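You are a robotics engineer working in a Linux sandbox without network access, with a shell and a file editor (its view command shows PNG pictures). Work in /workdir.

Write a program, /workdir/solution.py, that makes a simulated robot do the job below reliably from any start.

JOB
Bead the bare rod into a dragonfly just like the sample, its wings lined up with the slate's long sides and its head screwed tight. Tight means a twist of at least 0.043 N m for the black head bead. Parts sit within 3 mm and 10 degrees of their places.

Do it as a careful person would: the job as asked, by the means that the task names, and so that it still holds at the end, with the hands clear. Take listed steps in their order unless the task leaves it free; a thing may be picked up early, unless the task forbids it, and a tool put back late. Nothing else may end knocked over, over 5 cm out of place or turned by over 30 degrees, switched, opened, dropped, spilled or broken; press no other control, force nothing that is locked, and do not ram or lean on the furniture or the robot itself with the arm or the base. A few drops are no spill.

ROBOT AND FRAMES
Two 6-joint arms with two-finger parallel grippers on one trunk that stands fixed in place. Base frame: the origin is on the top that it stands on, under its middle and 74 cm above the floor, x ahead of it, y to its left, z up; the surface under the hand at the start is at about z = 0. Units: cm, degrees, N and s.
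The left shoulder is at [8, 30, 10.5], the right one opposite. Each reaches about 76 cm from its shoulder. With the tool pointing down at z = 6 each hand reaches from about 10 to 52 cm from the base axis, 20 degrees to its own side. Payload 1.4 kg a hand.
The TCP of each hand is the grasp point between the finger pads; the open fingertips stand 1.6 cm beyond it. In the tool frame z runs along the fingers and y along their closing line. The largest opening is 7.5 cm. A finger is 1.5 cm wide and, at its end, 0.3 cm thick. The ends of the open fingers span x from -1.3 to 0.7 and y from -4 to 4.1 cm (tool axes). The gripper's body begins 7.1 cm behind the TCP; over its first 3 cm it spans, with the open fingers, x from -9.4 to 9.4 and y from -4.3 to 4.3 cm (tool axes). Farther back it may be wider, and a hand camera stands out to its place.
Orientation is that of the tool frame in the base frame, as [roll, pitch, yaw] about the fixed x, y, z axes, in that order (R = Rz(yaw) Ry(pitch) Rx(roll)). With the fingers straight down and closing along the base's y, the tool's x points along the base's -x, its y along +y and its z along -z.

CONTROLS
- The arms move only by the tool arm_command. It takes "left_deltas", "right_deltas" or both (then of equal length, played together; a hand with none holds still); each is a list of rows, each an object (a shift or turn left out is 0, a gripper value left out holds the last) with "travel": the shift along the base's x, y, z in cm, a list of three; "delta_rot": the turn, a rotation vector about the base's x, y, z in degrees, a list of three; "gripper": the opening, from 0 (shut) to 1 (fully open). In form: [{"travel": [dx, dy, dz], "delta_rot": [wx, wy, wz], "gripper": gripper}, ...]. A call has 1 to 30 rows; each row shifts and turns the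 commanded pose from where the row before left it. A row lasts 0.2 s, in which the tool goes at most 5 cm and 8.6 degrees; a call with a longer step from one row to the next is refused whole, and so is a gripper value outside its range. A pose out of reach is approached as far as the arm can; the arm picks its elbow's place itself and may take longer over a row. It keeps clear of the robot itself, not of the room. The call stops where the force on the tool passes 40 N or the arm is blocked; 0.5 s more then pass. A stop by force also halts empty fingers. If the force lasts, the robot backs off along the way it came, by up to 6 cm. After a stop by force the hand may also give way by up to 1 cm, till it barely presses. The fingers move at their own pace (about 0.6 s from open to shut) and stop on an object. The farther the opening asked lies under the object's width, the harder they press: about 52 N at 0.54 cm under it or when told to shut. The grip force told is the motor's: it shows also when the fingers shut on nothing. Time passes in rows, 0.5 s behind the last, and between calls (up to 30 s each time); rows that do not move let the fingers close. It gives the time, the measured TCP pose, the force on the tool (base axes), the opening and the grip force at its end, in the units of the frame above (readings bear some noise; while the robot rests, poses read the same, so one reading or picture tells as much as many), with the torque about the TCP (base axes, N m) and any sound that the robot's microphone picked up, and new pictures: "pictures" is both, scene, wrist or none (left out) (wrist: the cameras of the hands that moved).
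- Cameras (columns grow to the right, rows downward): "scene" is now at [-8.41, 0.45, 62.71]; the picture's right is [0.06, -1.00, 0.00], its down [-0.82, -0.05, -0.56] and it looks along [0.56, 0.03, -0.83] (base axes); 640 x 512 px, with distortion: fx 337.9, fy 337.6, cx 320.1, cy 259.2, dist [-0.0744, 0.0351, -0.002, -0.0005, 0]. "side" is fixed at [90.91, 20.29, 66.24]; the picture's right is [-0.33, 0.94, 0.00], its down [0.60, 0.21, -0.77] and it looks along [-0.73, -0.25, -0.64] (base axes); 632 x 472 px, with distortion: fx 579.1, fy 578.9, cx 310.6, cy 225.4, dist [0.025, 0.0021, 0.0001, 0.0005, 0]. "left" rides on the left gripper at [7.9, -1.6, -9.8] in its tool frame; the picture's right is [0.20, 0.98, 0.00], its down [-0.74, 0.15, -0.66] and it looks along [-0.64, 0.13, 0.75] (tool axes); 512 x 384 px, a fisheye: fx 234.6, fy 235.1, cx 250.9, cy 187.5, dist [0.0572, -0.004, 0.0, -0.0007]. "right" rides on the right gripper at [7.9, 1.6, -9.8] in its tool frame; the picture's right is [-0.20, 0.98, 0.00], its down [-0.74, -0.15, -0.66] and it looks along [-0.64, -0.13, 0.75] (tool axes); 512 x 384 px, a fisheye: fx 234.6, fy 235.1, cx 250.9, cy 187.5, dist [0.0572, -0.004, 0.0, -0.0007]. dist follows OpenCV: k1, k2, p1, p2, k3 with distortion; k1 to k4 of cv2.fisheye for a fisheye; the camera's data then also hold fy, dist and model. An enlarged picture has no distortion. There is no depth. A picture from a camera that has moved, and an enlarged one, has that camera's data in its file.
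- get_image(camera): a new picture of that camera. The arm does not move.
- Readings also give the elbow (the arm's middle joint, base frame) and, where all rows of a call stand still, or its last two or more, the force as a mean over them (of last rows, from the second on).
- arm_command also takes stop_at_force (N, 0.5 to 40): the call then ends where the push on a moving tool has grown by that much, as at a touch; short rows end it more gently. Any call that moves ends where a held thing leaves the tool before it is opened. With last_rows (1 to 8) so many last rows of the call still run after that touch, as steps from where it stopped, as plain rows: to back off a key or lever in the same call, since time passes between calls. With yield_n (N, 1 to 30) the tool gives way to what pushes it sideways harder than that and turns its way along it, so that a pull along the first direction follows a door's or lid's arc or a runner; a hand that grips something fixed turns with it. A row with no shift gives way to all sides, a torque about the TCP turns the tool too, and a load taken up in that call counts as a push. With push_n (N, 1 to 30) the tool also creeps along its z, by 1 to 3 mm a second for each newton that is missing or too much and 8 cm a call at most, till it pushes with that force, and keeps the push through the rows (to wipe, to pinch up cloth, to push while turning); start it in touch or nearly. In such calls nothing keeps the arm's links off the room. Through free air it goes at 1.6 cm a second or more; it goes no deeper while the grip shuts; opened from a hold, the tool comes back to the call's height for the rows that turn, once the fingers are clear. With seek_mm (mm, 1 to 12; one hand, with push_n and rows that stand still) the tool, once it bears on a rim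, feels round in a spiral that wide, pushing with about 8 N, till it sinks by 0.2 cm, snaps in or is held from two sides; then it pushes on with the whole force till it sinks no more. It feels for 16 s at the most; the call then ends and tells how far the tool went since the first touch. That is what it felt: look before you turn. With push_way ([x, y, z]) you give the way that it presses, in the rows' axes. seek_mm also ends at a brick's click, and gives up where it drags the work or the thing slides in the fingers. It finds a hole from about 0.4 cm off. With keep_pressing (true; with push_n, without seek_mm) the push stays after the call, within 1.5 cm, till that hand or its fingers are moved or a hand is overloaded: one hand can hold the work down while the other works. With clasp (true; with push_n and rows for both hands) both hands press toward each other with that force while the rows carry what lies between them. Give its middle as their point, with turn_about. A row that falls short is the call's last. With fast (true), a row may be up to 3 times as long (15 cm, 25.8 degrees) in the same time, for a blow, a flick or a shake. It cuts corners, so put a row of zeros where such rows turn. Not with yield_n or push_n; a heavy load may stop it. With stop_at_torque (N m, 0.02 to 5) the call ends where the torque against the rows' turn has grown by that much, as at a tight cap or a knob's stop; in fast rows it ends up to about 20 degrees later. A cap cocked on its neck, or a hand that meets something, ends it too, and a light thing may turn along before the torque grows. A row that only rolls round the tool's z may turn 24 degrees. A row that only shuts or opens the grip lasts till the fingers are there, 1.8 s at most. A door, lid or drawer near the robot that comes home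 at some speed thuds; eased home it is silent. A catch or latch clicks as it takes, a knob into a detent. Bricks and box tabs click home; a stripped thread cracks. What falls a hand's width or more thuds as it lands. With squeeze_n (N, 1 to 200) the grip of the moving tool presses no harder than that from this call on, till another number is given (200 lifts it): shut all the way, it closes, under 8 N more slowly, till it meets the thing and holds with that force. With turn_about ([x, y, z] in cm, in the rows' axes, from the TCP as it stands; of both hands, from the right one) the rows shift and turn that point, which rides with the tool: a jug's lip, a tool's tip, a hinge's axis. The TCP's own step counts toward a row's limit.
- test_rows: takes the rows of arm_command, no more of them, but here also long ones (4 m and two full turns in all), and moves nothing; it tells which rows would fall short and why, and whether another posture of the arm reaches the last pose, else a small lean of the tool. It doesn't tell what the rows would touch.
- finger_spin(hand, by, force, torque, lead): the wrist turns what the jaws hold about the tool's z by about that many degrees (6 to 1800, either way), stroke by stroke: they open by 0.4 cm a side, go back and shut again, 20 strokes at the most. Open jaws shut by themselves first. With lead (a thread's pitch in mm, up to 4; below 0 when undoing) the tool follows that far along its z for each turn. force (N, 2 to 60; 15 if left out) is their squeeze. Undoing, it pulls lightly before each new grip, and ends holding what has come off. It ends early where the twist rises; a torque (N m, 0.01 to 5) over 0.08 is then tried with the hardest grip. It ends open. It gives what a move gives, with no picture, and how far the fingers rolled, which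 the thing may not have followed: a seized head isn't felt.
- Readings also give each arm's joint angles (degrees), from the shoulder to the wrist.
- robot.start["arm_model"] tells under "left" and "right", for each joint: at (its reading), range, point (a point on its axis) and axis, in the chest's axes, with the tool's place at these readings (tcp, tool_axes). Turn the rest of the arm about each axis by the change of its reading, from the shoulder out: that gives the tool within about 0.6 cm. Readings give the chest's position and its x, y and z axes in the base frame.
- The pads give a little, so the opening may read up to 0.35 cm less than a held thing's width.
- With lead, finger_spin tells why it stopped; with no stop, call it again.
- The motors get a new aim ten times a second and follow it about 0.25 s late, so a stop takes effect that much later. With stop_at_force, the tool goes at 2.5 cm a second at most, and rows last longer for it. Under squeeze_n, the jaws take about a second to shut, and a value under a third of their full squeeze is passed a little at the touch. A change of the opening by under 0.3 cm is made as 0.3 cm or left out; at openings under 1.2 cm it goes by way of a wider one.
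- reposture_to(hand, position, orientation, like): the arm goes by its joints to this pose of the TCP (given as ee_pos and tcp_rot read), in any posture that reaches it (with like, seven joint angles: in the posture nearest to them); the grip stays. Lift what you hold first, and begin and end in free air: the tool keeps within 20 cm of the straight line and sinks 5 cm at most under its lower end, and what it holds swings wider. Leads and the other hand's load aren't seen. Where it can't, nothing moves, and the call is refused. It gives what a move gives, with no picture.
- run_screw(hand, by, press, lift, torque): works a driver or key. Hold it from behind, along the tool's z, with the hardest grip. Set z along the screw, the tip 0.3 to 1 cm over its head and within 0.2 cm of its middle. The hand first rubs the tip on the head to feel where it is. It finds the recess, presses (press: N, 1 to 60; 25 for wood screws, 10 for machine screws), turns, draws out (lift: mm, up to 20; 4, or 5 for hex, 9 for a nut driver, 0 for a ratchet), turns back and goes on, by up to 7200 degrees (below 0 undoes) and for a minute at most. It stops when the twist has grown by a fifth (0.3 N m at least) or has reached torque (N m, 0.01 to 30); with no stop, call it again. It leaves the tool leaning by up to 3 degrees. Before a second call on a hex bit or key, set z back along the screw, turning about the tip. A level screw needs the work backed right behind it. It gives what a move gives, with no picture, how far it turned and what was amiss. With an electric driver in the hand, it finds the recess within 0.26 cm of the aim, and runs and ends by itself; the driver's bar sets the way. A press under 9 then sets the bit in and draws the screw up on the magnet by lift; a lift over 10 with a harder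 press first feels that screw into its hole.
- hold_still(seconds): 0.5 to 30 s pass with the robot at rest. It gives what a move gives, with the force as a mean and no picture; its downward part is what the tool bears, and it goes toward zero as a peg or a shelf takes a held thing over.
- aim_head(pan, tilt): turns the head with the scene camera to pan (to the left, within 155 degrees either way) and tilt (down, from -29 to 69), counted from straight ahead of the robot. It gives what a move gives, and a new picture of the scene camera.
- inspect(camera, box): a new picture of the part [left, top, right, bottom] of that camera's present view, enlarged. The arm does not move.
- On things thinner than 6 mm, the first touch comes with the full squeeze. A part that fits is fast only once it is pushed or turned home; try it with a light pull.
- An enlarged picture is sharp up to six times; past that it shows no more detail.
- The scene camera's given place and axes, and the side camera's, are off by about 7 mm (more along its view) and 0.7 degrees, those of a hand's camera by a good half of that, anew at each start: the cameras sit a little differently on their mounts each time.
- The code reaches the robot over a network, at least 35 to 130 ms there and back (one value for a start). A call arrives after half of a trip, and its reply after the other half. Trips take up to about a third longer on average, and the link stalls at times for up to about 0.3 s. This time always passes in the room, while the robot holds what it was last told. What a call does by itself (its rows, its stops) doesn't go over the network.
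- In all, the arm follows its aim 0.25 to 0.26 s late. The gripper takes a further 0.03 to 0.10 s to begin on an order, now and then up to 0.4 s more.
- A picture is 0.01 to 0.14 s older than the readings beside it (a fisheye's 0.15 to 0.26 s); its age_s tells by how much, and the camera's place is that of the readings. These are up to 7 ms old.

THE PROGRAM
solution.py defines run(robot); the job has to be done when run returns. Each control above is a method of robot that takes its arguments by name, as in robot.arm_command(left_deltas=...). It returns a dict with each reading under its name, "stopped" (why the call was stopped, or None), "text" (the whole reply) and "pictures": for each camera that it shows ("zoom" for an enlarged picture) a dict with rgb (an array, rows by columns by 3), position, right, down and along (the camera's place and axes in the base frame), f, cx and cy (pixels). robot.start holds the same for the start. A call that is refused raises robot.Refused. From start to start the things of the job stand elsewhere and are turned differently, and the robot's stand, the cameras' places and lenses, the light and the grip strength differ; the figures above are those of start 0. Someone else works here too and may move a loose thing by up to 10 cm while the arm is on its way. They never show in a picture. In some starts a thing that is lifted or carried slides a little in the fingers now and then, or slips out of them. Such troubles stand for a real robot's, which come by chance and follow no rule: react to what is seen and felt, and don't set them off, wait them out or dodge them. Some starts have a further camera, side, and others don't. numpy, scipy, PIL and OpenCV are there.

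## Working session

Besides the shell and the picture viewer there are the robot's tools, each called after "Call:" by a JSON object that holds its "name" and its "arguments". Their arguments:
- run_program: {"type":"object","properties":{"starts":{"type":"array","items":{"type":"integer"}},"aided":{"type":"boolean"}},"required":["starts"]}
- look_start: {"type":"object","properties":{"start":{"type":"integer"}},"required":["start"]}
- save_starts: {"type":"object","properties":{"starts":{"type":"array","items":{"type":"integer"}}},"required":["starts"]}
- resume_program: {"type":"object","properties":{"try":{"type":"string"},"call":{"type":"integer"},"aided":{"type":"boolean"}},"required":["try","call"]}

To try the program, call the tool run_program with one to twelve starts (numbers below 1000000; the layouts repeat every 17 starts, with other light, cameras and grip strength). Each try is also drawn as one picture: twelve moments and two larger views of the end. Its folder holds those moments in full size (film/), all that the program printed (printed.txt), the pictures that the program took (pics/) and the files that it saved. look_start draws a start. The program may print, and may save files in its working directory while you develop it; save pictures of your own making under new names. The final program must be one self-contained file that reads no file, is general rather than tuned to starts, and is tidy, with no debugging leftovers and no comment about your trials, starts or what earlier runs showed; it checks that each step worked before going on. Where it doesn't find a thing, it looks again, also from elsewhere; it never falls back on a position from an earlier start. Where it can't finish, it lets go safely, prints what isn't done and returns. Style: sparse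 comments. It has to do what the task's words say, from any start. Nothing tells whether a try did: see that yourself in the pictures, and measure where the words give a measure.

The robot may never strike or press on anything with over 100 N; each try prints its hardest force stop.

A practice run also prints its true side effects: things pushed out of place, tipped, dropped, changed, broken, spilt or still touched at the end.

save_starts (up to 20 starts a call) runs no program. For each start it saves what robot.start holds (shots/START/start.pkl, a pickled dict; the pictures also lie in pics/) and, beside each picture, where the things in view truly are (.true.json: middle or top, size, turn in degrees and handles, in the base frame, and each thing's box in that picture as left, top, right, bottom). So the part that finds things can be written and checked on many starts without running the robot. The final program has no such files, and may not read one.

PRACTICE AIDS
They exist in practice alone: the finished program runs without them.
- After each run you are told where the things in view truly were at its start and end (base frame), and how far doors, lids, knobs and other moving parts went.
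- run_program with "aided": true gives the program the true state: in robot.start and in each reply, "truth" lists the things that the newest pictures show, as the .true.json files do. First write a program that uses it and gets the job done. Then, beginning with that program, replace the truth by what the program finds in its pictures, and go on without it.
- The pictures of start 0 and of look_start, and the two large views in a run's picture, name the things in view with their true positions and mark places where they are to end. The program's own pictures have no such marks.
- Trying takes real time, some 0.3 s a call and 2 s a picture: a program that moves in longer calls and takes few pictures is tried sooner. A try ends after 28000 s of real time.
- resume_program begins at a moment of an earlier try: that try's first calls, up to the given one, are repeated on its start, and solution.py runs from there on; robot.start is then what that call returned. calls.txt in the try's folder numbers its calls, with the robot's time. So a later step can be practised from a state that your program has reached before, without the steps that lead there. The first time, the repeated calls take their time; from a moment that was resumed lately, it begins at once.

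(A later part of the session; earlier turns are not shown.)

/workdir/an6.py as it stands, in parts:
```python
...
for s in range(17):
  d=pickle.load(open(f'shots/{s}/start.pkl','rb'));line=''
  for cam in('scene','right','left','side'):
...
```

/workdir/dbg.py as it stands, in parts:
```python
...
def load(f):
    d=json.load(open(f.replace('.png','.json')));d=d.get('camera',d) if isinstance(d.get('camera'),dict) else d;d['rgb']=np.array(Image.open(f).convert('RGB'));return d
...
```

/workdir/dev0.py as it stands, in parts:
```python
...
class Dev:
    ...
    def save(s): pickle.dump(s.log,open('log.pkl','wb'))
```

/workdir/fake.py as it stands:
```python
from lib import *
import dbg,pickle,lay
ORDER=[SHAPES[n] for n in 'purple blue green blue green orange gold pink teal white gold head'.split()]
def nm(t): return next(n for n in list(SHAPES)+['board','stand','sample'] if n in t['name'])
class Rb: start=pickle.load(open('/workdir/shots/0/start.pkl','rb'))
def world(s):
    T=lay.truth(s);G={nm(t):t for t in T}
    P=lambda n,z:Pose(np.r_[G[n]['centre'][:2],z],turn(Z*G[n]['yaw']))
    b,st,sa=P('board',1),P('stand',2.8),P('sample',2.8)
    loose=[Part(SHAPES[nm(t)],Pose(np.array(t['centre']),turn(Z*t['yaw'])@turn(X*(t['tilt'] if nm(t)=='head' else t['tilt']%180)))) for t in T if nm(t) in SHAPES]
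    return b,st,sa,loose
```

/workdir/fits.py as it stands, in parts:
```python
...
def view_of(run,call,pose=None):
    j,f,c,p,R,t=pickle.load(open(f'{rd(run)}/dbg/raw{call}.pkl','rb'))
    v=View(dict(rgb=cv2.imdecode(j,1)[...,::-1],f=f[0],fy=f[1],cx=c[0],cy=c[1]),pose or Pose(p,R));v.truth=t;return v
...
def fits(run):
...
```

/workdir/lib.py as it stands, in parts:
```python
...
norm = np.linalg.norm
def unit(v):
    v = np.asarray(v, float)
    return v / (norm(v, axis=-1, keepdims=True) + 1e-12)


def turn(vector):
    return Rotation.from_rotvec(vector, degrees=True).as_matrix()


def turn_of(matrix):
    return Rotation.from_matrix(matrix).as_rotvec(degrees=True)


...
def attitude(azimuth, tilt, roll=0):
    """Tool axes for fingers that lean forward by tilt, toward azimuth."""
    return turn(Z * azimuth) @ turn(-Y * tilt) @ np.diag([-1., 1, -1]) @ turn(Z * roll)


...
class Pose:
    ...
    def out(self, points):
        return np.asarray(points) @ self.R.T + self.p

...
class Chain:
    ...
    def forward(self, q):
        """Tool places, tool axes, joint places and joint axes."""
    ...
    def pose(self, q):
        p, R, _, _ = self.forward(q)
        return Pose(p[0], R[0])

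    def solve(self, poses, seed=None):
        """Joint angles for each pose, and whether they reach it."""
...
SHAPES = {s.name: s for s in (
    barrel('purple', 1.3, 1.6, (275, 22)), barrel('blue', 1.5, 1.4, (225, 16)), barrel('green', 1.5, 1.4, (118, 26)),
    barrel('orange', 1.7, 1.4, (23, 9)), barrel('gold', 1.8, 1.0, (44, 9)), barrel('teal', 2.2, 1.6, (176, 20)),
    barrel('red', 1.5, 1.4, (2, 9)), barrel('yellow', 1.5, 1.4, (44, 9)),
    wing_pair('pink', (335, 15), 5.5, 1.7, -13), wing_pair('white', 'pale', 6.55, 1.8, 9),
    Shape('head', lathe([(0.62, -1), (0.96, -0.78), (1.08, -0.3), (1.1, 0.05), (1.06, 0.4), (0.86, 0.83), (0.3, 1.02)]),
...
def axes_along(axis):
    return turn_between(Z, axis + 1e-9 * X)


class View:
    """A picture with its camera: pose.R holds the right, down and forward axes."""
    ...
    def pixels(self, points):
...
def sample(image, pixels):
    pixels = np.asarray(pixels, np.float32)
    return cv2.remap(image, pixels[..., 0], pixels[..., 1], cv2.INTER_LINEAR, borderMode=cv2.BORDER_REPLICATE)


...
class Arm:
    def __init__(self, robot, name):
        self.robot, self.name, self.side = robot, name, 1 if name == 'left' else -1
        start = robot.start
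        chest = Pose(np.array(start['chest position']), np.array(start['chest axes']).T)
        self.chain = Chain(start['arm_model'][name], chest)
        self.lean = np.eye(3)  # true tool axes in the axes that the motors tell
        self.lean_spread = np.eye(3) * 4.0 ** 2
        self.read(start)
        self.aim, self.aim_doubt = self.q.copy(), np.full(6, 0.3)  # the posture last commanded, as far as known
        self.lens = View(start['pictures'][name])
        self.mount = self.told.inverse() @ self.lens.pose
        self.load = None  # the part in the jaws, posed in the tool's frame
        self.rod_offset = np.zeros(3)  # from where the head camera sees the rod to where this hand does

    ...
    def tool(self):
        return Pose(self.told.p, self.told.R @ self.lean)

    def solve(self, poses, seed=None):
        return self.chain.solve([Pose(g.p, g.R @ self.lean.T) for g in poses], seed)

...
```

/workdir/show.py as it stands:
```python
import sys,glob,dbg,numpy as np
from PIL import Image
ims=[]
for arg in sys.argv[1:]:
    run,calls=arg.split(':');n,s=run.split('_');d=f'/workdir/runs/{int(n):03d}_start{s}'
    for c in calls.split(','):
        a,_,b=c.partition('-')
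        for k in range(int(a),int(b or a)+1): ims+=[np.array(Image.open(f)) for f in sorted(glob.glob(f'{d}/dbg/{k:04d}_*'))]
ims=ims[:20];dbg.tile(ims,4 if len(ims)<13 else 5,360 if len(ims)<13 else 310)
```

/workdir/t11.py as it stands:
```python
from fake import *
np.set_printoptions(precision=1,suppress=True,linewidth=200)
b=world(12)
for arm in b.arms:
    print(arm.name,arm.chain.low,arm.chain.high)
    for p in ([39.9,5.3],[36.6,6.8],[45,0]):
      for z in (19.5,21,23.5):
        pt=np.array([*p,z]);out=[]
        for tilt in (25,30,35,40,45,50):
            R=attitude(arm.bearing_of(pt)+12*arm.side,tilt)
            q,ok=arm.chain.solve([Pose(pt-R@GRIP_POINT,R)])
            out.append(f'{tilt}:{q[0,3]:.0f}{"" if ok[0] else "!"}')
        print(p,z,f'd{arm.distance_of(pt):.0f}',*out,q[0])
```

```bash
cd /workdir && cat > an8.py <<'E'
import pickle,numpy as np,sys
np.set_printoptions(precision=2,suppress=True,linewidth=200)
for r in sys.argv[1:]:
  D=pickle.load(open(f'runs/{r}/n.pkl','rb'))
  for n in('left','right'):
    for m in 'abcde':
        e=np.array([d[4]-d[2][-1] for d in D if d[0]==n and d[1]==m])
        if not len(e):continue
        print(r,n,m,len(e),e.mean(0),e.std(0))
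  for n in('left',):
    for m in('u1','u-1'):
        print(m);print(np.array([d[4]-d[3] for d in D if d[0]==n and d[1]==m]).T.round(2)[:4])
E
python an8.py 018_start12 018_start0; cat runs/018_start0/printed.txt | head
```

```text
018_start12 left a 10 [ 0.07  0.22  0.11  0.1   0.12 -0.18] [0.11 0.22 0.32 0.12 0.14 0.11]
018_start12 left b 10 [ 0.1   0.31  0.07  0.21  0.11 -0.16] [0.11 0.23 0.37 0.2  0.18 0.09]
018_start12 left c 10 [ 0.09  0.32 -0.03  0.24  0.12 -0.24] [0.12 0.23 0.37 0.19 0.1  0.14]
018_start12 left d 10 [ 0.1   0.28  0.08  0.2   0.1  -0.21] [0.08 0.15 0.27 0.21 0.13 0.16]
018_start12 left e 10 [ 0.16  0.29  0.01  0.2   0.13 -0.08] [0.1  0.24 0.3  0.2  0.11 0.16]
018_start12 right a 10 [ 0.16  0.15  0.28 -0.02  0.12 -0.08] [0.14 0.2  0.39 0.16 0.14 0.1 ]
018_start12 right b 10 [ 0.13  0.1   0.28 -0.06  0.01 -0.03] [0.13 0.24 0.28 0.19 0.18 0.14]
018_start12 right c 10 [ 0.2   0.1   0.28  0.03  0.13 -0.09] [0.07 0.2  0.39 0.29 0.08 0.09]
018_start12 right d 10 [ 0.12  0.18  0.3   0.06  0.07 -0.18] [0.07 0.21 0.39 0.18 0.1  0.13]
018_start12 right e 10 [ 0.13  0.16  0.26 -0.02  0.04 -0.06] [0.22 0.18 0.33 0.24 0.22 0.17]
u1
[[ 0.   0.   0.  -0.1  0.1  0.   0.   0.   0.2  0.   0.   0.   0.   0.   0.   0.   0.   0.   0.   0.1  0.   0.2  0.   0. ]
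 [ 0.   0.   0.   0.   0.   0.   0.   0.3  0.   0.   0.4  0.   0.1  0.1  0.1  0.4  0.   0.   0.3  0.1  0.2  0.   0.   0. ]
 [-0.1  0.   0.   0.1  0.   0.   0.   0.   0.   0.   0.   0.   0.   0.  -0.1 -0.3 -0.1  0.   0.  -0.2 -0.2  0.   0.   0. ]
 [ 0.   0.   0.   0.   0.   0.  -0.1  0.  -0.2 -0.1  0.   0.  -0.2 -0.1  0.   0.  -0.5 -0.2  0.   0.   0.  -0.1 -0.1  0. ]]
u-1
[[ 0.1 -0.1  0.   0.  -0.1 -0.1  0.   0.1 -0.1  0.   0.   0.   0.  -0.1  0.   0.   0.1  0.   0.  -0.1  0.   0.   0.   0. ]
 [ 0.   0.   0.   0.   0.   0.   0.  -0.1  0.   0.  -0.1 -0.1 -0.1 -0.4 -0.1  0.  -0.3 -0.3  0.   0.  -0.1 -0.3  0.  -0.3]
 [ 0.   0.   0.   0.   0.   0.   0.   0.   0.   0.   0.2  0.   0.   0.3  0.   0.   0.2  0.3  0.   0.   0.   0.3  0.   0.1]
 [ 0.1  0.   0.   0.   0.   0.   0.   0.1  0.   0.   0.   0.2  0.1  0.   0.1  0.   0.   0.1  0.8  0.   0.   0.   0.   0. ]]
018_start0 left a 10 [-0.06  0.29  0.32  0.02 -0.21  0.  ] [0.07 0.09 0.25 0.15 0.13 0.08]
018_start0 left b 10 [ 0.05  0.43  0.27  0.13 -0.16 -0.03] [0.14 0.12 0.27 0.17 0.14 0.12]
018_start0 left c 10 [ 0.07  0.29  0.29  0.16 -0.18 -0.12] [0.08 0.06 0.17 0.21 0.12 0.12]
018_start0 left d 10 [ 0.04  0.29  0.25  0.2  -0.26 -0.07] [0.06 0.11 0.26 0.13 0.14 0.13]
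018_start0 left e 10 [ 0.07  0.27  0.36  0.14 -0.2  -0.04] [0.13 0.2  0.28 0.24 0.18 0.17]
018_start0 right a 10 [-0.02  0.12  0.68 -0.33  0.06 -0.11] [0.09 0.14 0.22 0.13 0.14 0.05]
018_start0 right b 10 [-0.03  0.06  0.76 -0.33  0.03 -0.09] [0.13 0.26 0.22 0.13 0.22 0.15]
018_start0 right c 10 [ 0.   -0.11  0.74 -0.42  0.09 -0.13] [0.06 0.18 0.26 0.18 0.05 0.07]
018_start0 right d 10 [-0.06 -0.    0.52 -0.2  -0.01 -0.16] [0.13 0.16 0.17 0.16 0.12 0.11]
018_start0 right e 10 [ 0.03 -0.03  0.62 -0.36  0.12 -0.04] [0.07 0.19 0.28 0.16 0.16 0.14]
u1
[[ 0.1  0.   0.   0.   0.   0.   0.   0.   0.   0.   0.   0.1  0.   0.   0.   0.   0.1  0.   0.   0.2  0.   0.   0.   0. ]
 [ 0.   0.   0.   0.1  0.3 -0.1  0.1  0.   0.3  0.1  0.   0.3  0.1  0.2  0.   0.   0.1  0.2  0.1  0.2  0.1  0.1  0.3  0.2]
 [ 0.  -0.1  0.   0.   0.   0.   0.  -0.1  0.   0.   0.  -0.2  0.  -0.3  0.   0.   0.  -0.1  0.   0.  -0.1  0.  -0.2  0. ]
 [ 0.   0.   0.   0.  -0.1  0.   0.   0.   0.   0.   0.   0.   0.   0.  -0.2 -0.1  0.  -0.2  0.  -0.5  0.  -0.1  0.  -0.1]]
u-1
[[ 0.   0.1 -0.1  0.   0.   0.   0.  -0.1  0.   0.   0.   0.   0.   0.  -0.1  0.   0.   0.   0.  -0.1  0.  -0.1 -0.1  0. ]
 [-0.1  0.   0.   0.   0.   0.   0.   0.   0.   0.   0.  -0.1 -0.2  0.  -0.3  0.   0.  -0.2 -0.3 -0.3 -0.1  0.  -0.3 -0.2]
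 [ 0.   0.   0.   0.   0.   0.   0.   0.   0.   0.1  0.   0.   0.2  0.   0.2  0.   0.   0.   0.1  0.4  0.   0.   0.2  0.3]
 [ 0.   0.   0.   0.   0.   0.   0.4  0.   0.   0.   0.   0.   0.   0.   0.   0.8  0.   0.   0.1  0.   0.   0.   0.   0. ]]
```

```bash
cd /workdir && cat > an8.py <<'E'
from fake import *
import sys
np.set_printoptions(precision=2,suppress=True,linewidth=200)
for r in sys.argv[1:]:
  D=pickle.load(open(f'runs/{r}/n.pkl','rb'))
  for n in('left','right'):
    c=Arm(Rb,n).chain
    for m in sorted(set(d[1] for d in D if len(d[1])==1 and d[1]!='x')):
        S=[d for d in D if d[0]==n and d[1]==m]
        g=np.array([d[2][-1] for d in S]);q=np.array([d[4] for d in S]);b=np.array([d[3] for d in S])
        pg,Rg,_,_=c.forward(g);pq,Rq,_,_=c.forward(q)
        e=pq-pg;t=turn_of(Rq@Rg.transpose(0,2,1))
        sl=np.array([np.polyfit(g[:,j],q[:,j],1)[0] for j in range(6)])
        print(r[-2:],n[0],m,e.mean(0),e.std(0),t.std(0),'goal',pg.std(0),'slope',sl)
E
python an8.py 018_start12 018_start0
```

```text
12 l a [-0.03  0.   -0.24] [0.09 0.07 0.16] [0.12 0.24 0.06] goal [0.11 0.17 0.2 ] slope [0.95 1.41 1.54 0.86 0.72 1.09]
12 l b [-0.04 -0.02 -0.29] [0.11 0.06 0.16] [0.13 0.25 0.11] goal [0.11 0.16 0.16] slope [0.63 1.6  0.09 0.92 0.48 0.81]
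12 l c [-0.03 -0.01 -0.24] [0.11 0.07 0.1 ] [0.11 0.12 0.08] goal [0.06 0.16 0.16] slope [1.1  1.1  0.75 1.   0.8  1.16]
12 l d [-0.05 -0.02 -0.28] [0.07 0.05 0.16] [0.12 0.26 0.12] goal [0.14 0.19 0.1 ] slope [1.13 0.7  0.65 0.85 1.11 1.17]
12 l e [-0.03 -0.07 -0.24] [0.14 0.07 0.1 ] [0.11 0.22 0.13] goal [0.1  0.2  0.23] slope [1.1  0.92 1.04 0.96 1.13 0.6 ]
12 r a [-0.04  0.09 -0.3 ] [0.08 0.11 0.32] [0.13 0.43 0.1 ] goal [0.11 0.21 0.19] slope [0.88 0.6  2.09 1.08 0.64 1.28]
12 r b [-0.04  0.1  -0.25] [0.1  0.1  0.28] [0.15 0.35 0.16] goal [0.09 0.23 0.26] slope [0.73 0.04 0.6  0.92 0.37 0.78]
12 r c [-0.07  0.12 -0.26] [0.05 0.05 0.26] [0.06 0.27 0.1 ] goal [0.08 0.2  0.19] slope [ 1.09  0.7  -0.01  0.99  1.12  1.05]
12 r d [-0.07  0.06 -0.35] [0.11 0.05 0.12] [0.1  0.21 0.11] goal [0.06 0.18 0.18] slope [0.99 0.36 0.71 0.59 0.73 0.8 ]
12 r e [-0.04  0.09 -0.29] [0.09 0.17 0.12] [0.12 0.23 0.16] goal [0.11 0.24 0.28] slope [0.53 0.69 1.35 0.72 0.62 1.01]
t0 l a [-0.04 -0.02 -0.41] [0.05 0.05 0.1 ] [0.13 0.13 0.09] goal [0.11 0.17 0.2 ] slope [1.02 1.08 0.33 0.63 0.72 1.38]
t0 l b [-0.05 -0.07 -0.49] [0.12 0.1  0.14] [0.17 0.27 0.16] goal [0.11 0.16 0.16] slope [0.54 1.14 0.22 0.49 0.55 0.72]
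t0 l c [-0.09 -0.08 -0.42] [0.05 0.05 0.09] [0.13 0.17 0.13] goal [0.06 0.16 0.16] slope [0.81 0.92 1.28 1.17 0.82 0.75]
t0 l d [-0.09 -0.09 -0.4 ] [0.06 0.03 0.14] [0.12 0.17 0.13] goal [0.14 0.19 0.1 ] slope [0.84 1.14 1.56 0.99 1.07 1.05]
t0 l e [-0.1  -0.1  -0.45] [0.12 0.1  0.13] [0.19 0.28 0.12] goal [0.09 0.2  0.23] slope [0.73 1.24 0.54 0.54 0.44 0.48]
t0 r a [-0.03 -0.05 -0.46] [0.06 0.05 0.1 ] [0.13 0.15 0.1 ] goal [0.11 0.21 0.19] slope [0.87 0.5  0.99 0.6  0.58 0.79]
t0 r b [-0.06 -0.05 -0.46] [0.08 0.09 0.22] [0.2  0.29 0.18] goal [0.09 0.23 0.26] slope [ 0.7  -0.04  0.47  0.71  0.22  0.59]
t0 r c [-0.05 -0.04 -0.29] [0.09 0.06 0.07] [0.07 0.13 0.08] goal [0.08 0.2  0.19] slope [1.06 0.84 1.77 1.26 0.96 1.15]
t0 r d [-0.06 -0.07 -0.29] [0.08 0.09 0.08] [0.08 0.14 0.14] goal [0.06 0.18 0.18] slope [0.73 1.05 1.04 1.14 0.92 0.86]
t0 r e [-0.03 -0.02 -0.3 ] [0.06 0.07 0.24] [0.17 0.33 0.12] goal [0.11 0.24 0.28] slope [0.92 0.59 0.41 0.75 0.52 0.58]
```

```bash
cd /workdir && sed -i 's/b=world(12)/b=Bench(Rb)/' t11.py && python t11.py; grep -h "REACH\|STOP" runs/017_start1[23]/log.txt runs/017_start5/log.txt | cut -c1-520; ls runs/017_start0/film
```

```text
left [-145.  -85.   22.  -85.    5. -115.] [170. 115. 172.  85. 175. 115.]
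[39.9, 5.3] 19.5 d42 25:74 30:65 35:57 40:49 45:41 50:33 [ 40.1  -2.5 100.4  33.2 102.2  10.5]
[39.9, 5.3] 21 d42 25:79 30:70 35:61 40:53 45:45 50:37 [ 40.1  -2.   96.5  36.6 102.2  10.5]
[39.9, 5.3] 23.5 d42 25:85! 30:77 35:68 40:59 45:51 50:42 [ 40.1  -0.9  89.6  42.4 102.2  10.5]
[36.6, 6.8] 19.5 d38 25:71 30:63 35:56 40:49 45:42 50:34 [ 41.7 -10.1 107.1  34.2 102.6  10.8]
[36.6, 6.8] 21 d38 25:75 30:67 35:60 40:52 45:45 50:38 [ 41.7  -9.6 103.3  37.5 102.6  10.8]
[36.6, 6.8] 23.5 d38 25:83 30:74 35:66 40:58 45:51 50:43 [ 41.7  -8.4  96.4  43.2 102.6  10.8]
[45, 0] 19.5 d49 25:85! 30:79 35:65 40:54 45:44 50:35 [ 40.9  13.5  82.8  34.7 101.7  10. ]
[45, 0] 21 d49 25:85! 30:85! 35:70 40:58 45:48 50:38 [ 40.9  14.1  78.6  38.3 101.7  10. ]
[45, 0] 23.5 d49 25:85! 30:85! 35:85! 40:66 45:55 50:45 [ 40.9  15.6  70.8  44.6 101.7  10. ]
right [-145.  -85.   22.  -85.    5. -115.] [170. 115. 172.  85. 175. 115.]
[39.9, 5.3] 19.5 d49 25:85! 30:78 35:64 40:54 45:44 50:35 [ 49.5  13.   83.5  34.6 101.7  10. ]
[39.9, 5.3] 21 d49 25:85! 30:85! 35:70 40:58 45:48 50:38 [ 49.5  13.5  79.4  38.1 101.7  10. ]
[39.9, 5.3] 23.5 d49 25:85! 30:85! 35:84! 40:66 45:55 50:44 [ 49.5  15.   71.6  44.4 101.7  10. ]
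[36.6, 6.8] 19.5 d48 25:85! 30:74 35:63 40:52 45:43 50:34 [ 53.7  10.5  86.5  34.  101.8  10.1]
[36.6, 6.8] 21 d48 25:85! 30:81 35:67 40:57 45:47 50:38 [ 53.7  11.   82.4  37.6 101.8  10.1]
[36.6, 6.8] 23.5 d48 25:85! 30:85! 35:78 40:64 45:53 50:44 [ 53.7  12.4  74.9  43.7 101.8  10.1]
[45, 0] 19.5 d49 25:85! 30:79 35:65 40:54 45:44 50:35 [ 40.9  13.6  82.8  34.7 101.7  10. ]
[45, 0] 21 d49 25:85! 30:85! 35:70 40:58 45:48 50:38 [ 40.9  14.1  78.6  38.3 101.7  10. ]
[45, 0] 23.5 d49 25:85! 30:85! 35:85! 40:66 45:55 50:45 [ 40.9  15.7  70.8  44.6 101.7  10. ]
831#699 REACH ['left hand out of reach, approached as far as the arm can: row 21 (row 21: the arm would meet the other arm; short by 0.6 cm and 0.0 degrees)'] [[65.3, -16.8, 0.0, 136.1, 27.2, 86.3, -1.6], [58.9, -10.5, 0.0, 105.7, 41.2, 108.7, 22.5]] [[38.0, 17.0, 60.0, 71.0, 94.0, 11.0], [38.0, 11.0, 67.0, 66.0, 94.0, 10.0], [37.0, 3.0, 79.0, 58.0, 93.0, 8.0], [37.0, -6.0, 90.0, 51.0, 92.0, 6.0], [36.0, -14.0, 101.0, 43.0, 91.0, 5.0], [36.0, -22.0, 112.0, 35.0, 91.0, 3.0], [35.0, -31.0, 123.0, 28.0, 90.0, 1.0], [3
1175#1053 STOP stopped in row 12 (left hand): the arm was blocked (forearm on something outside); the commanded pose is now the measure
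00_0s.png
01_8s.png
02_10s.png
03_20s.png
04_23s.png
05_33s.png
06_33s.png
07_36s.png
08_46s.png
09_50s.png
10_60s.png
11_61s.png
```

View /workdir/runs/017_start0/film.png

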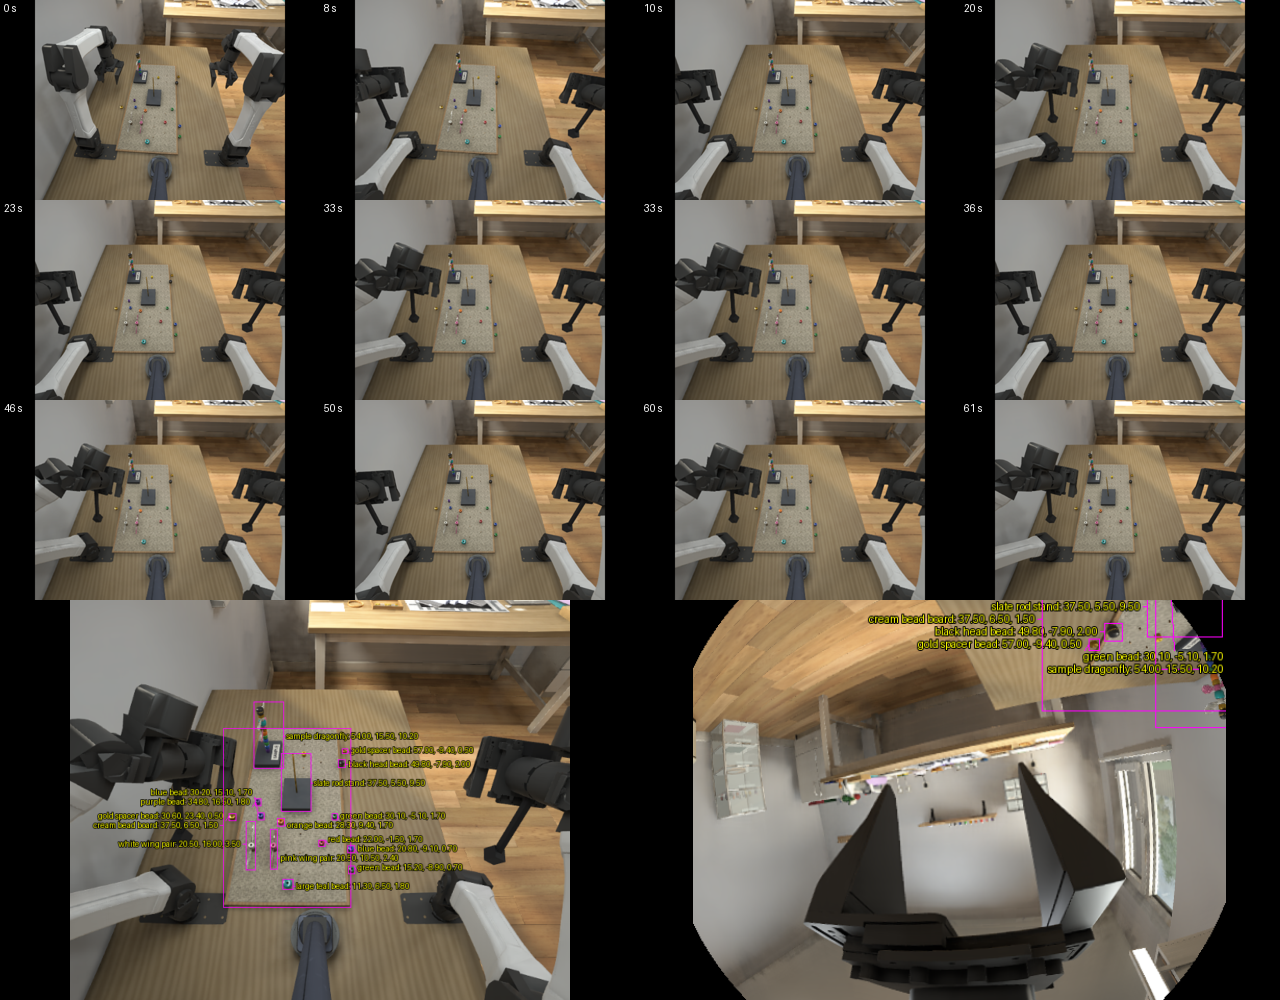

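```bash
cd /workdir && cat t10.py | head -20; cat > t12.py <<'E'
from fake import *
from PIL import Image
np.set_printoptions(precision=1,suppress=True,linewidth=200)
ims=[]
for s in range(17):
    st=pickle.load(open(f'shots/{s}/start.pkl','rb'));v=View(st['pictures']['scene'])
    g=np.dstack(np.meshgrid(np.arange(110,-10,-.5),np.arange(65,-65,-.5),0)).transpose(1,0,2)
    im=(sample(v.rgb,v.pixels(g))*255).astype(np.uint8).copy()
    for y in(-50,-40,40,50):im[::6,int((65-y)*2)]=[255,0,0]
    cv2.putText(im,str(s),(110,14),0,.5,(255,255,0),1);ims.append(im)
ims.append(ims[0]*0)
Image.fromarray(np.vstack([np.hstack(ims[i:i+6]) for i in(0,6,12)])).save('v/m.png')
a=Arm(Rb,'left');print(a.chain.points,a.chain.at,a.chain.tool.p)
print(a.chain.solve([Pose(a.chain.base + [16, 3, 18], attitude(10, 50))]))
E
python t12.py
```

```text
from fake import *
import time,sys
B=Bench(Rb)
for s in map(int,sys.argv[1:]):
    B.board,B.stand,B.sample,B.parts=world(s);B.order=ORDER;t0=time.time();line=f'{s}:'
    for p in B.parts:
        if p.shape not in ORDER:continue
        x=choose_grasp(B,p,0,ORDER.index(p.shape))
        line+=f' {p.shape.name[:2]}'+(f'{x.cost:.0f}{x.arm.name[0]}' if x else 'NONE')
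        if x and x.cost>5: line+=f'({p.pose.p[:2]} az{bearing(x.pose.R[:,1])-90-x.arm.bearing_of(p.pose.p):.0f} t{np.degrees(np.arctan2(-x.pose.R[2,0],-x.pose.R[2,2])):.0f} sl{90-angle(x.pose.R[:,1],Z):.0f} w{x.opening:.1f})'
    print(line,f'{time.time()-t0:.0f}s')
[[ 6.  30.   6.4]
 [ 8.  30.  10.5]
 [19.2 29.9 34.4]
 [44.4 29.6 35.4]
 [48.3 29.6 28. ]
 [44.3 29.6 24.5]] [ 0.6 25.2 76.2 79.3 89.3  0.8] [39.7 29.4 11.5]
(array([[-11.6, -51.3, 115. ,  66.3,  88.8,  -1. ]]), array([ True]))
```

View /workdir/v/m.png

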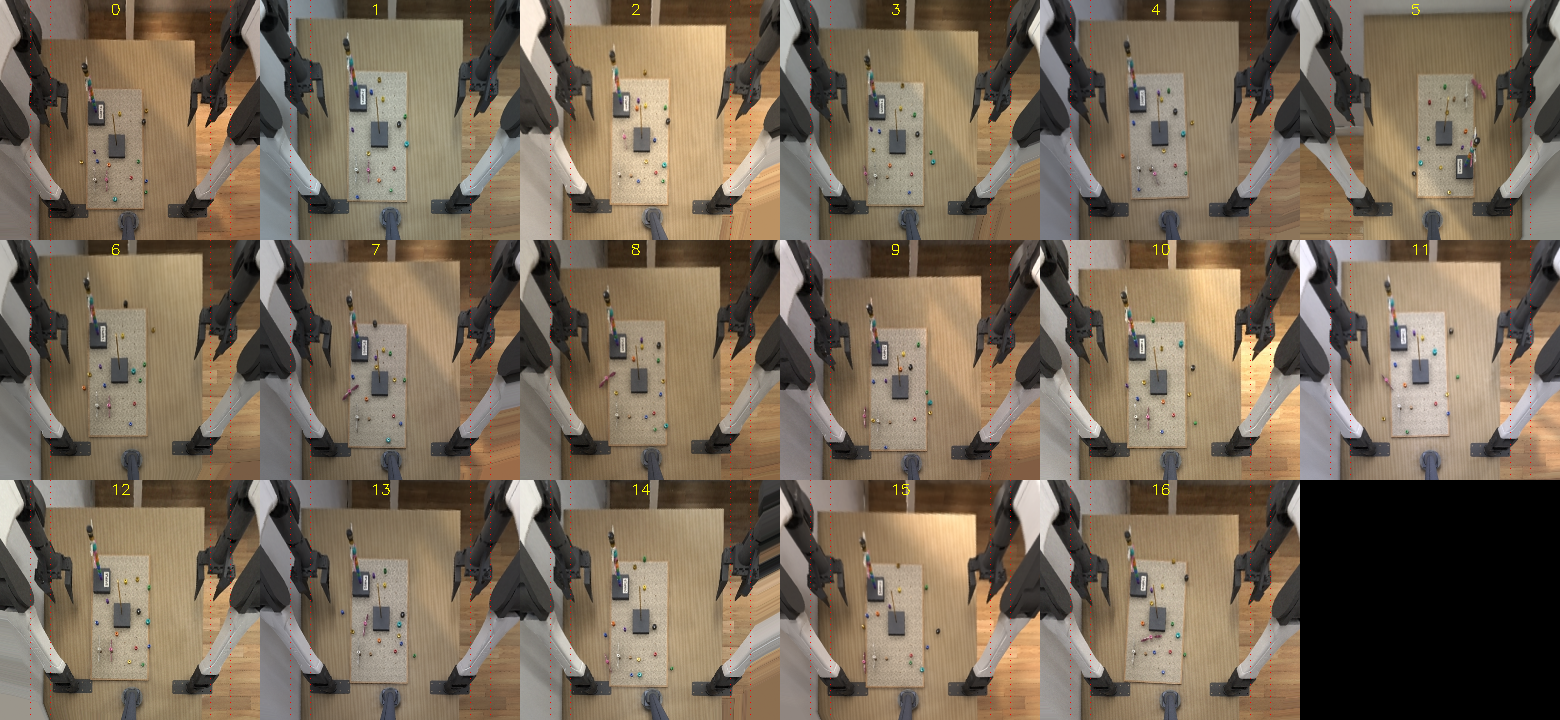

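```bash
cd /workdir && grep -A100 "^1383#1172 is_thr" runs/017_start12/log.txt | sed 's/TRUE slate \[[^]]*\] y[-0-9.]* t[0-9]* |//' | cut -c1-175 | awk '!(/measure_gap/ && /None/ && n++>3)' | head -64
```

```text
1383#1172 is_threaded  L -> True  large [39.9, 5.2, 14.3] y-111.0 t0
1383#1172 choose_grasp  white[23.19 15.96  2.82]z[-0. -0.  1.]x0s1.04 0.00 -> G(2.1 l white az0 t35 sl0 w3.2) 
1386#1175 examine L white[23.19 15.96  2.82]z[-0. -0.  1.]x0s1.04 -> [21.65 14.13  4.03]z[0.04 0.03 1.  ]x-1 TRUE white [22.9, 15.8, 3.5] y0.0 t0
1400#1187 close_in L white [21.65 14.13  4.03]z[-0. -0.  1.]x-1 [-0.53  0.01  1.34]z[ 0.57 -0.01 -0.82]x179 -> [21.53 14.    3.53]z[-0. -0.  1.]x-1 corner [21.33 14.    3.22] 
1407#1191 look_at_load L -> None white[-0.57 -0.01  0.84]z[-0.56  0.04 -0.82]x-178s1.00 w1.46
1414#1194 look_at_load L -> None white[-0.88 -0.03  0.74]z[-0.56  0.04 -0.82]x-178s1.00 w1.46
1414#1195 find_tip  R -> None [0.87 1.44 1.18]
1414#1196 find_tip  L -> None [ 0.23 -1.37  0.44]
1418#1199 measure_gap  L -> [0.41 0.11 0.75] ax[ 0.01 -0.01]  white [40.0, 5.2, 18.7] y1.0 t2
1426#1207 measure_gap  L -> [ 1.4   0.16 -0.38] ax[ 0.03 -0.  ]  white [39.6, 5.2, 18.5] y1.0 t2
1431#1212 measure_gap  L -> [0.53 0.13 0.67] ax[ 0.04 -0.01]  white [38.2, 5.1, 19.4] y1.0 t2
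1440#1219 measure_gap  L -> None ax[ 0.04 -0.03]  white [37.6, 5.1, 19.3] y1.0 t3
1440#1220 look_at_load L -> None white[-1.2  -0.03  0.57]z[-0.56  0.04 -0.82]x-178s1.00 w1.44
1440#1221 find_tip  R -> None [0.98 1.63 1.37]
1440#1222 find_tip  L -> None [-1.81 -1.53  1.61]
1442#1225 measure_gap  L -> [0.3  0.02 1.45] ax[-0.01  0.  ]  white [37.8, 4.9, 19.7] y0.0 t2
1448#1230 measure_gap  L -> None ax[ 0.03 -0.01]  white [37.4, 5.0, 18.6] y-1.0 t10
1448#1231 look_at_load L -> None white[-1.3  -0.04  0.56]z[-0.56  0.04 -0.82]x-178s1.00 w1.44
1448#1232 find_tip  R -> None [1.02 1.69 1.42]
1448#1233 find_tip  L -> None [-1.76 -1.53  1.5 ]
1451#1235 measure_gap  L -> None ax[-0.    0.01]  white [37.8, 4.7, 19.5] y-2.0 t11
1451#1236 look_at_load L -> None white[-1.06 -0.01  0.96]z[-0.56  0.04 -0.82]x-178s1.00 w1.42
1451#1237 find_tip  R -> None [1.04 1.72 1.42]
1451#1238 find_tip  L -> None [-1.27 -1.45  1.37]
1454#1241 measure_gap  L -> [0.87 0.01 1.38] ax[ 0.   -0.01]  white [38.3, 4.9, 19.7] y-3.0 t11
1462#1248 measure_gap  L -> None ax[ 0.04 -0.04]  white [37.4, 5.1, 18.9] y-2.0 t10
1462#1249 look_at_load L -> None white[-1.31 -0.01  0.65]z[-0.56  0.04 -0.82]x-178s1.00 w1.42
1462#1250 find_tip  R -> None [1.05 1.75 1.47]
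1462#1251 find_tip  L -> None [-0.24 -1.46  0.51]
1465#1254 measure_gap  L -> [ 1.25  0.01 -0.07] ax[0.01 0.  ]  white [38.9, 5.0, 18.5] y-3.0 t11
1474#1262 look_at_load L -> None white[-1.27 -0.02  0.64]z[-0.56  0.04 -0.82]x-178s1.00 w1.42
1474#1263 find_tip  R -> None [1.05 1.77 1.5 ]
1474#1264 find_tip  L -> None [-1.51 -1.42  1.5 ]
1476#1267 look_at_load L -> None white[-1.02 -0.01  0.92]z[-0.56  0.04 -0.82]x-178s1.00 w1.42
1476#1268 find_tip  R -> None [1.04 1.75 1.51]
1476#1269 find_tip  L -> None [-0.19 -1.33  0.66]
1479#1272 measure_gap  L -> [-0.07  0.04  0.86] ax[0. 0.]  white [39.2, 4.9, 19.0] y-4.0 t12
1488#1280 measure_gap  L -> [1.7  0.18 0.14] ax[ 0.01 -0.03]  white [39.2, 4.9, 19.0] y-5.0 t13
1501#1288 look_at_load L -> None white[-1.04  0.02  0.91]z[-0.56  0.04 -0.82]x-178s1.00 w1.44
1509#1293 touch_down L 2.50 -> True 
1514#1296 set_down  L -> None 
1523#1311 survey [39.76  5.13  2.8 ]z[0. 0. 1.]x-1 ['pu', 'bl', 'gr', 'bl', 'gr', 'or', 'go', 'pi', 'te', 'wh', 'go', 'he'] white[36.2 27.6  1.7]t0s1.5 red[24.4 -1.6  1.7]t0s1
1523#1311 choose_grasp  white[36.25 27.64  1.71]z[-0.  0.  1.]x-9s1.49 0.50 -> G(1.2 l white az-9 t40 sl0 w3.2) 
1532#1314 examine L white[36.25 27.64  1.71]z[-0.  0.  1.]x-9s1.49 -> [36.52 28.06  2.19]z[-0.01 -0.01  1.  ]x-8 TRUE white [36.7, 28.1, 1.1] y-9.0 t0
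1536#1318 close_in L white [36.52 28.06  2.19]z[0. 0. 1.]x-8 [-0.63  0.09  1.3 ]z[ 0.64 -0.09 -0.77]x172 -> [36.43 28.13  1.85]z[0. 0. 1.]x-8 corner [36.28 28.17  1.49] lean [
1543#1322 look_at_load L -> None white[-0.56  0.03  0.74]z[-0.61  0.   -0.79]x-180s1.00 w1.42
1552#1325 look_at_load L -> None white[-0.45  0.01  0.87]z[-0.61  0.   -0.79]x-180s1.00 w1.42
1552#1326 find_tip  R -> None [0.81 1.81 1.27]
1552#1327 find_tip  L -> None [-0.43 -1.49  0.91]
1554#1330 measure_gap  L -> [-0.86 -0.23  1.02] ax[-0.  0.]  white [39.9, 4.8, 19.4] y-3.0 t4
1559#1335 measure_gap  L -> [-0.45  0.13  0.35] ax[-0.   -0.02]  white [40.8, 5.2, 18.9] y-4.0 t13
1564#1340 measure_gap  L -> [-0.46 -0.    0.45] ax[-0.01  0.  ]  white [41.1, 5.0, 19.0] y-2.0 t12
1567#1344 measure_gap  L -> [-0.38  0.14  0.45] ax[0.   0.01]  white [41.5, 5.1, 19.0] y-4.0 t12
1570#1348 measure_gap  L -> [-0.41  0.07  0.51] ax[-0.01  0.  ]  white [41.8, 5.0, 19.0] y-5.0 t12
1579#1356 measure_gap  L -> [-0.23 -0.19  1.23] ax[-0.02  0.02]  white [42.1, 5.1, 18.9] y-2.0 t11
1582#1360 measure_gap  L -> [ 0.06 -0.02  0.44] ax[-0.01 -0.02]  white [42.3, 5.3, 17.9] y-3.0 t23
1587#1365 measure_gap  L -> [-0.35  0.09  0.48] ax[-0.   -0.03]  white [42.2, 5.4, 17.9] y-3.0 t23
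1592#1370 measure_gap  L -> [-0.27  0.11  0.6 ] ax[ 0.01 -0.02]  white [42.4, 5.4, 17.8] y-4.0 t24
1595#1374 measure_gap  L -> [0.14 0.01 0.43] ax[ 0.01 -0.  ]  white [42.6, 5.4, 17.7] y-2.0 t24
1599#1379 measure_gap  L -> [-0.43 -0.01  0.4 ] ax[ 0.02 -0.  ]  white [42.3, 5.4, 17.6] y-2.0 t25
1608#1387 measure_gap  L -> [ 0.05 -0.02  0.34] ax[-0.01 -0.01]  white [42.8, 5.4, 17.6] y-3.0 t23
1615#1394 measure_gap  L -> [-0.08  0.09  0.37] ax[-0.01 -0.01]  white [42.7, 5.4, 17.7] y-3.0 t23
1617#1396 slide_on  L 0.37 -> True 
1619#1397 HEARD  thud
```

```bash
cd /workdir && python show.py 17_12:1175-1199,1206-1207,1322,1329-1330,992-997
```

```text
(no output)
```

View /workdir/v/m.png

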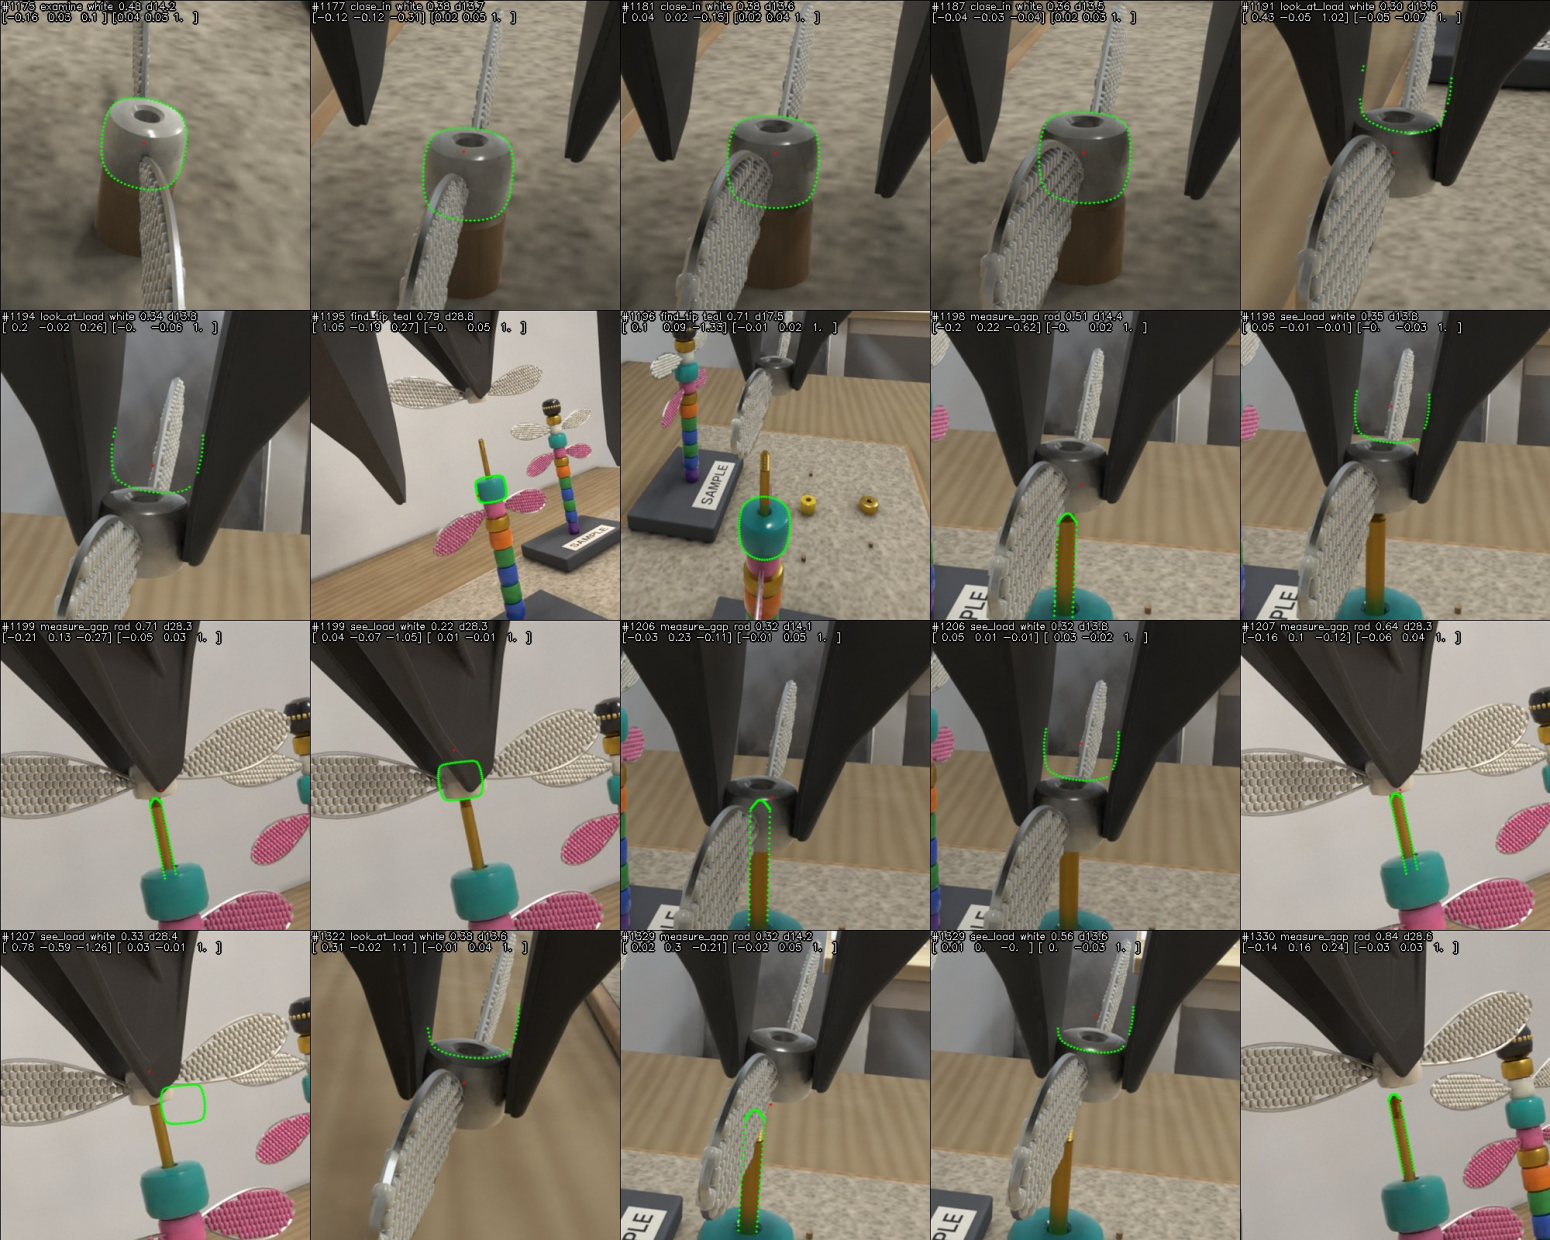

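```bash
cd /workdir && cat fits.py dbg.py ed.py && cat > t13.py <<'E'
from fits import *
from PIL import Image
run='017_start12';F=fits(run)
v=view_of(run,1195);print(v.size,v.f)
f=[x for x in F if x[1]==1195][0];teal=Pose(*f[8])
up=unit([-.05,.03,1]);ims=[]
for name,dz,yaw in(('pink',-1.4,5),('white',0,1)):
    R=axes_along(up)@turn(Z*yaw)
    p=teal.p+up*dz
    if name=='white':
        v2=v;ray=unit(v.pose.R@np.r_[(np.array([474-310,396-310])/310*v.size-v.centre)/v.f,1]);p=v.pose.p+ray*norm((teal.p-v.pose.p)[:2])/norm(ray[:2])
    P=Pose(p,R);s=100
    g=np.dstack(np.meshgrid(np.arange(-7.5,7.5,1/s),np.arange(3,-3,-1/s),0))[...,[0,2,1]]
    im=(sample(v.rgb,v.pixels(P.out(g)))*255).astype(np.uint8).copy()
    for sh in(SHAPES[name],*SHAPES[name].blades):
        h=cv2.convexHull(((sh.points[:,[0,2]]*[1,-1]+[7.5,3])*s).astype(np.int32));cv2.polylines(im,[h],True,(0,255,0),1)
    ims.append(im)
Image.fromarray(np.vstack(ims)).save('v/m.png')
E
python t13.py
```

```text
from lib import *
import dbg,pickle,glob,functools
def rd(run):
    n,s=run.split('_');return f'/workdir/runs/{int(n):03d}_start{s}'
@functools.cache
def picmap(run):
    m={};k=0
    for l in open(rd(run)+'/calls.txt'):
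        w=l.split()
        if w and w[0].isdigit() and w[3] in('inspect','aim_head','get_image'):k+=1;m[int(w[0])]=k
    return m
def view_of(run,call,pose=None):
    j,f,c,p,R,t=pickle.load(open(f'{rd(run)}/dbg/raw{call}.pkl','rb'))
    v=View(dict(rgb=cv2.imdecode(j,1)[...,::-1],f=f[0],fy=f[1],cx=c[0],cy=c[1]),pose or Pose(p,R));v.truth=t;return v
class F: pass
def fits(run):
    f=open(rd(run)+'/fits.pkl','rb')
    while True:
        try:r=pickle.load(f)
        except EOFError:return
        x=F();x.fn,x.call,cam,n,h,g,x.args,x.hid,p,x.score,x.caller=r[:11]
        x.shape=rod_shape(h) if n=='rod' else SHAPES.get(n,SLATE);x.cam,x.guess,x.pose=Pose(*cam),Pose(*g),Pose(*p);x.run=run
        x.view=lambda x=x:view_of(run,x.call,x.cam)
        x.hidden=None
        if x.hid:
            a=F();a.tool=x.tool=Pose(*x.hid[:2]);a.width=x.width=x.hid[2];x.hidden=Arm.cover(a,*x.hid[3:])
        yield x
import json,numpy as np,cv2
from PIL import Image
np.set_printoptions(precision=2,suppress=True,linewidth=170)
def load(f):
    d=json.load(open(f.replace('.png','.json')));d=d.get('camera',d) if isinstance(d.get('camera'),dict) else d;d['rgb']=np.array(Image.open(f).convert('RGB'));return d
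def tile(ims,cols=4,size=400,out='/workdir/v/m.png'):
    rows=(len(ims)+cols-1)//cols;W=np.zeros((rows*size,cols*size,3),np.uint8)
    for i,im in enumerate(ims):
        s=size/max(im.shape[:2]);im=cv2.resize(im,(int(im.shape[1]*s),int(im.shape[0]*s)),interpolation=cv2.INTER_AREA if s<1 else cv2.INTER_CUBIC)
        W[i//cols*size:i//cols*size+im.shape[0],i%cols*size:i%cols*size+im.shape[1]]=im
    Image.fromarray(W).save(out)
def draw(view,pts,text='',crop=None,flip=False,size=400):
    im=(view.rgb*255).astype(np.uint8);pts=[np.atleast_2d(p) for p in pts]
    if crop:
        c=np.vstack(pts);m=(c.max(0)+c.min(0))/2;half=max(np.ptp(c,axis=0).max()/2*crop,20)
    else: m=view.size/2;half=view.size.max()/2
    s=size/2/half*(-1 if flip else 1);M=np.float32([[s,0,size/2-s*m[0]],[0,s,size/2-s*m[1]]])
    im=cv2.warpAffine(im,M,(size,size),flags=cv2.INTER_CUBIC)
    for P,col in zip(pts,[(0,255,0),(255,0,0),(0,255,255),(255,0,255),(255,255,0)]*20):
        for p in P: cv2.circle(im,tuple(int(v) for v in np.clip(((p-m)*s+size/2)*16,-1e6,1e6)),16,col,-1,cv2.LINE_AA,4)
    for i,l in enumerate(text.split('\n')):
        cv2.putText(im,l,(2,12+14*i),0,.42,(0,0,0),3);cv2.putText(im,l,(2,12+14*i),0,.42,(255,255,255))
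    return im
def sub(f,*pairs):
    f='/workdir/'+f;s=open(f).read()
    for a,b in zip(pairs[::2],pairs[1::2]):
        assert s.count(a)==1,(f,s.count(a),a);s=s.replace(a,b)
    open(f,'w').write(s)
def fn(f,name,new):
    """replace a function or method"""
    import ast
    f='/workdir/'+f;s=open(f).read();L=s.split('\n')
    n=[x for x in ast.walk(ast.parse(s)) if isinstance(x,(ast.FunctionDef,ast.ClassDef)) and x.name==name];assert len(n)==1,name
    L[n[0].lineno-1:n[0].end_lineno]=new.strip('\n').split('\n') if new else []
    import re
    open(f,'w').write(re.sub(r'\n{4,}','\n\n\n','\n'.join(L)))Traceback (most recent call last):
  File "/workdir/t13.py", line 4, in <module>
    v=view_of(run,1195);print(v.size,v.f)
  File "/workdir/fits.py", line 13, in view_of
    j,f,c,p,R,t=pickle.load(open(f'{rd(run)}/dbg/raw{call}.pkl','rb'))
                            ~~~~^^^^^^^^^^^^^^^^^^^^^^^^^^^^^^^^^^^^^
FileNotFoundError: [Errno 2] No such file or directory: '/workdir/runs/017_startstart12/dbg/raw1195.pkl'
```

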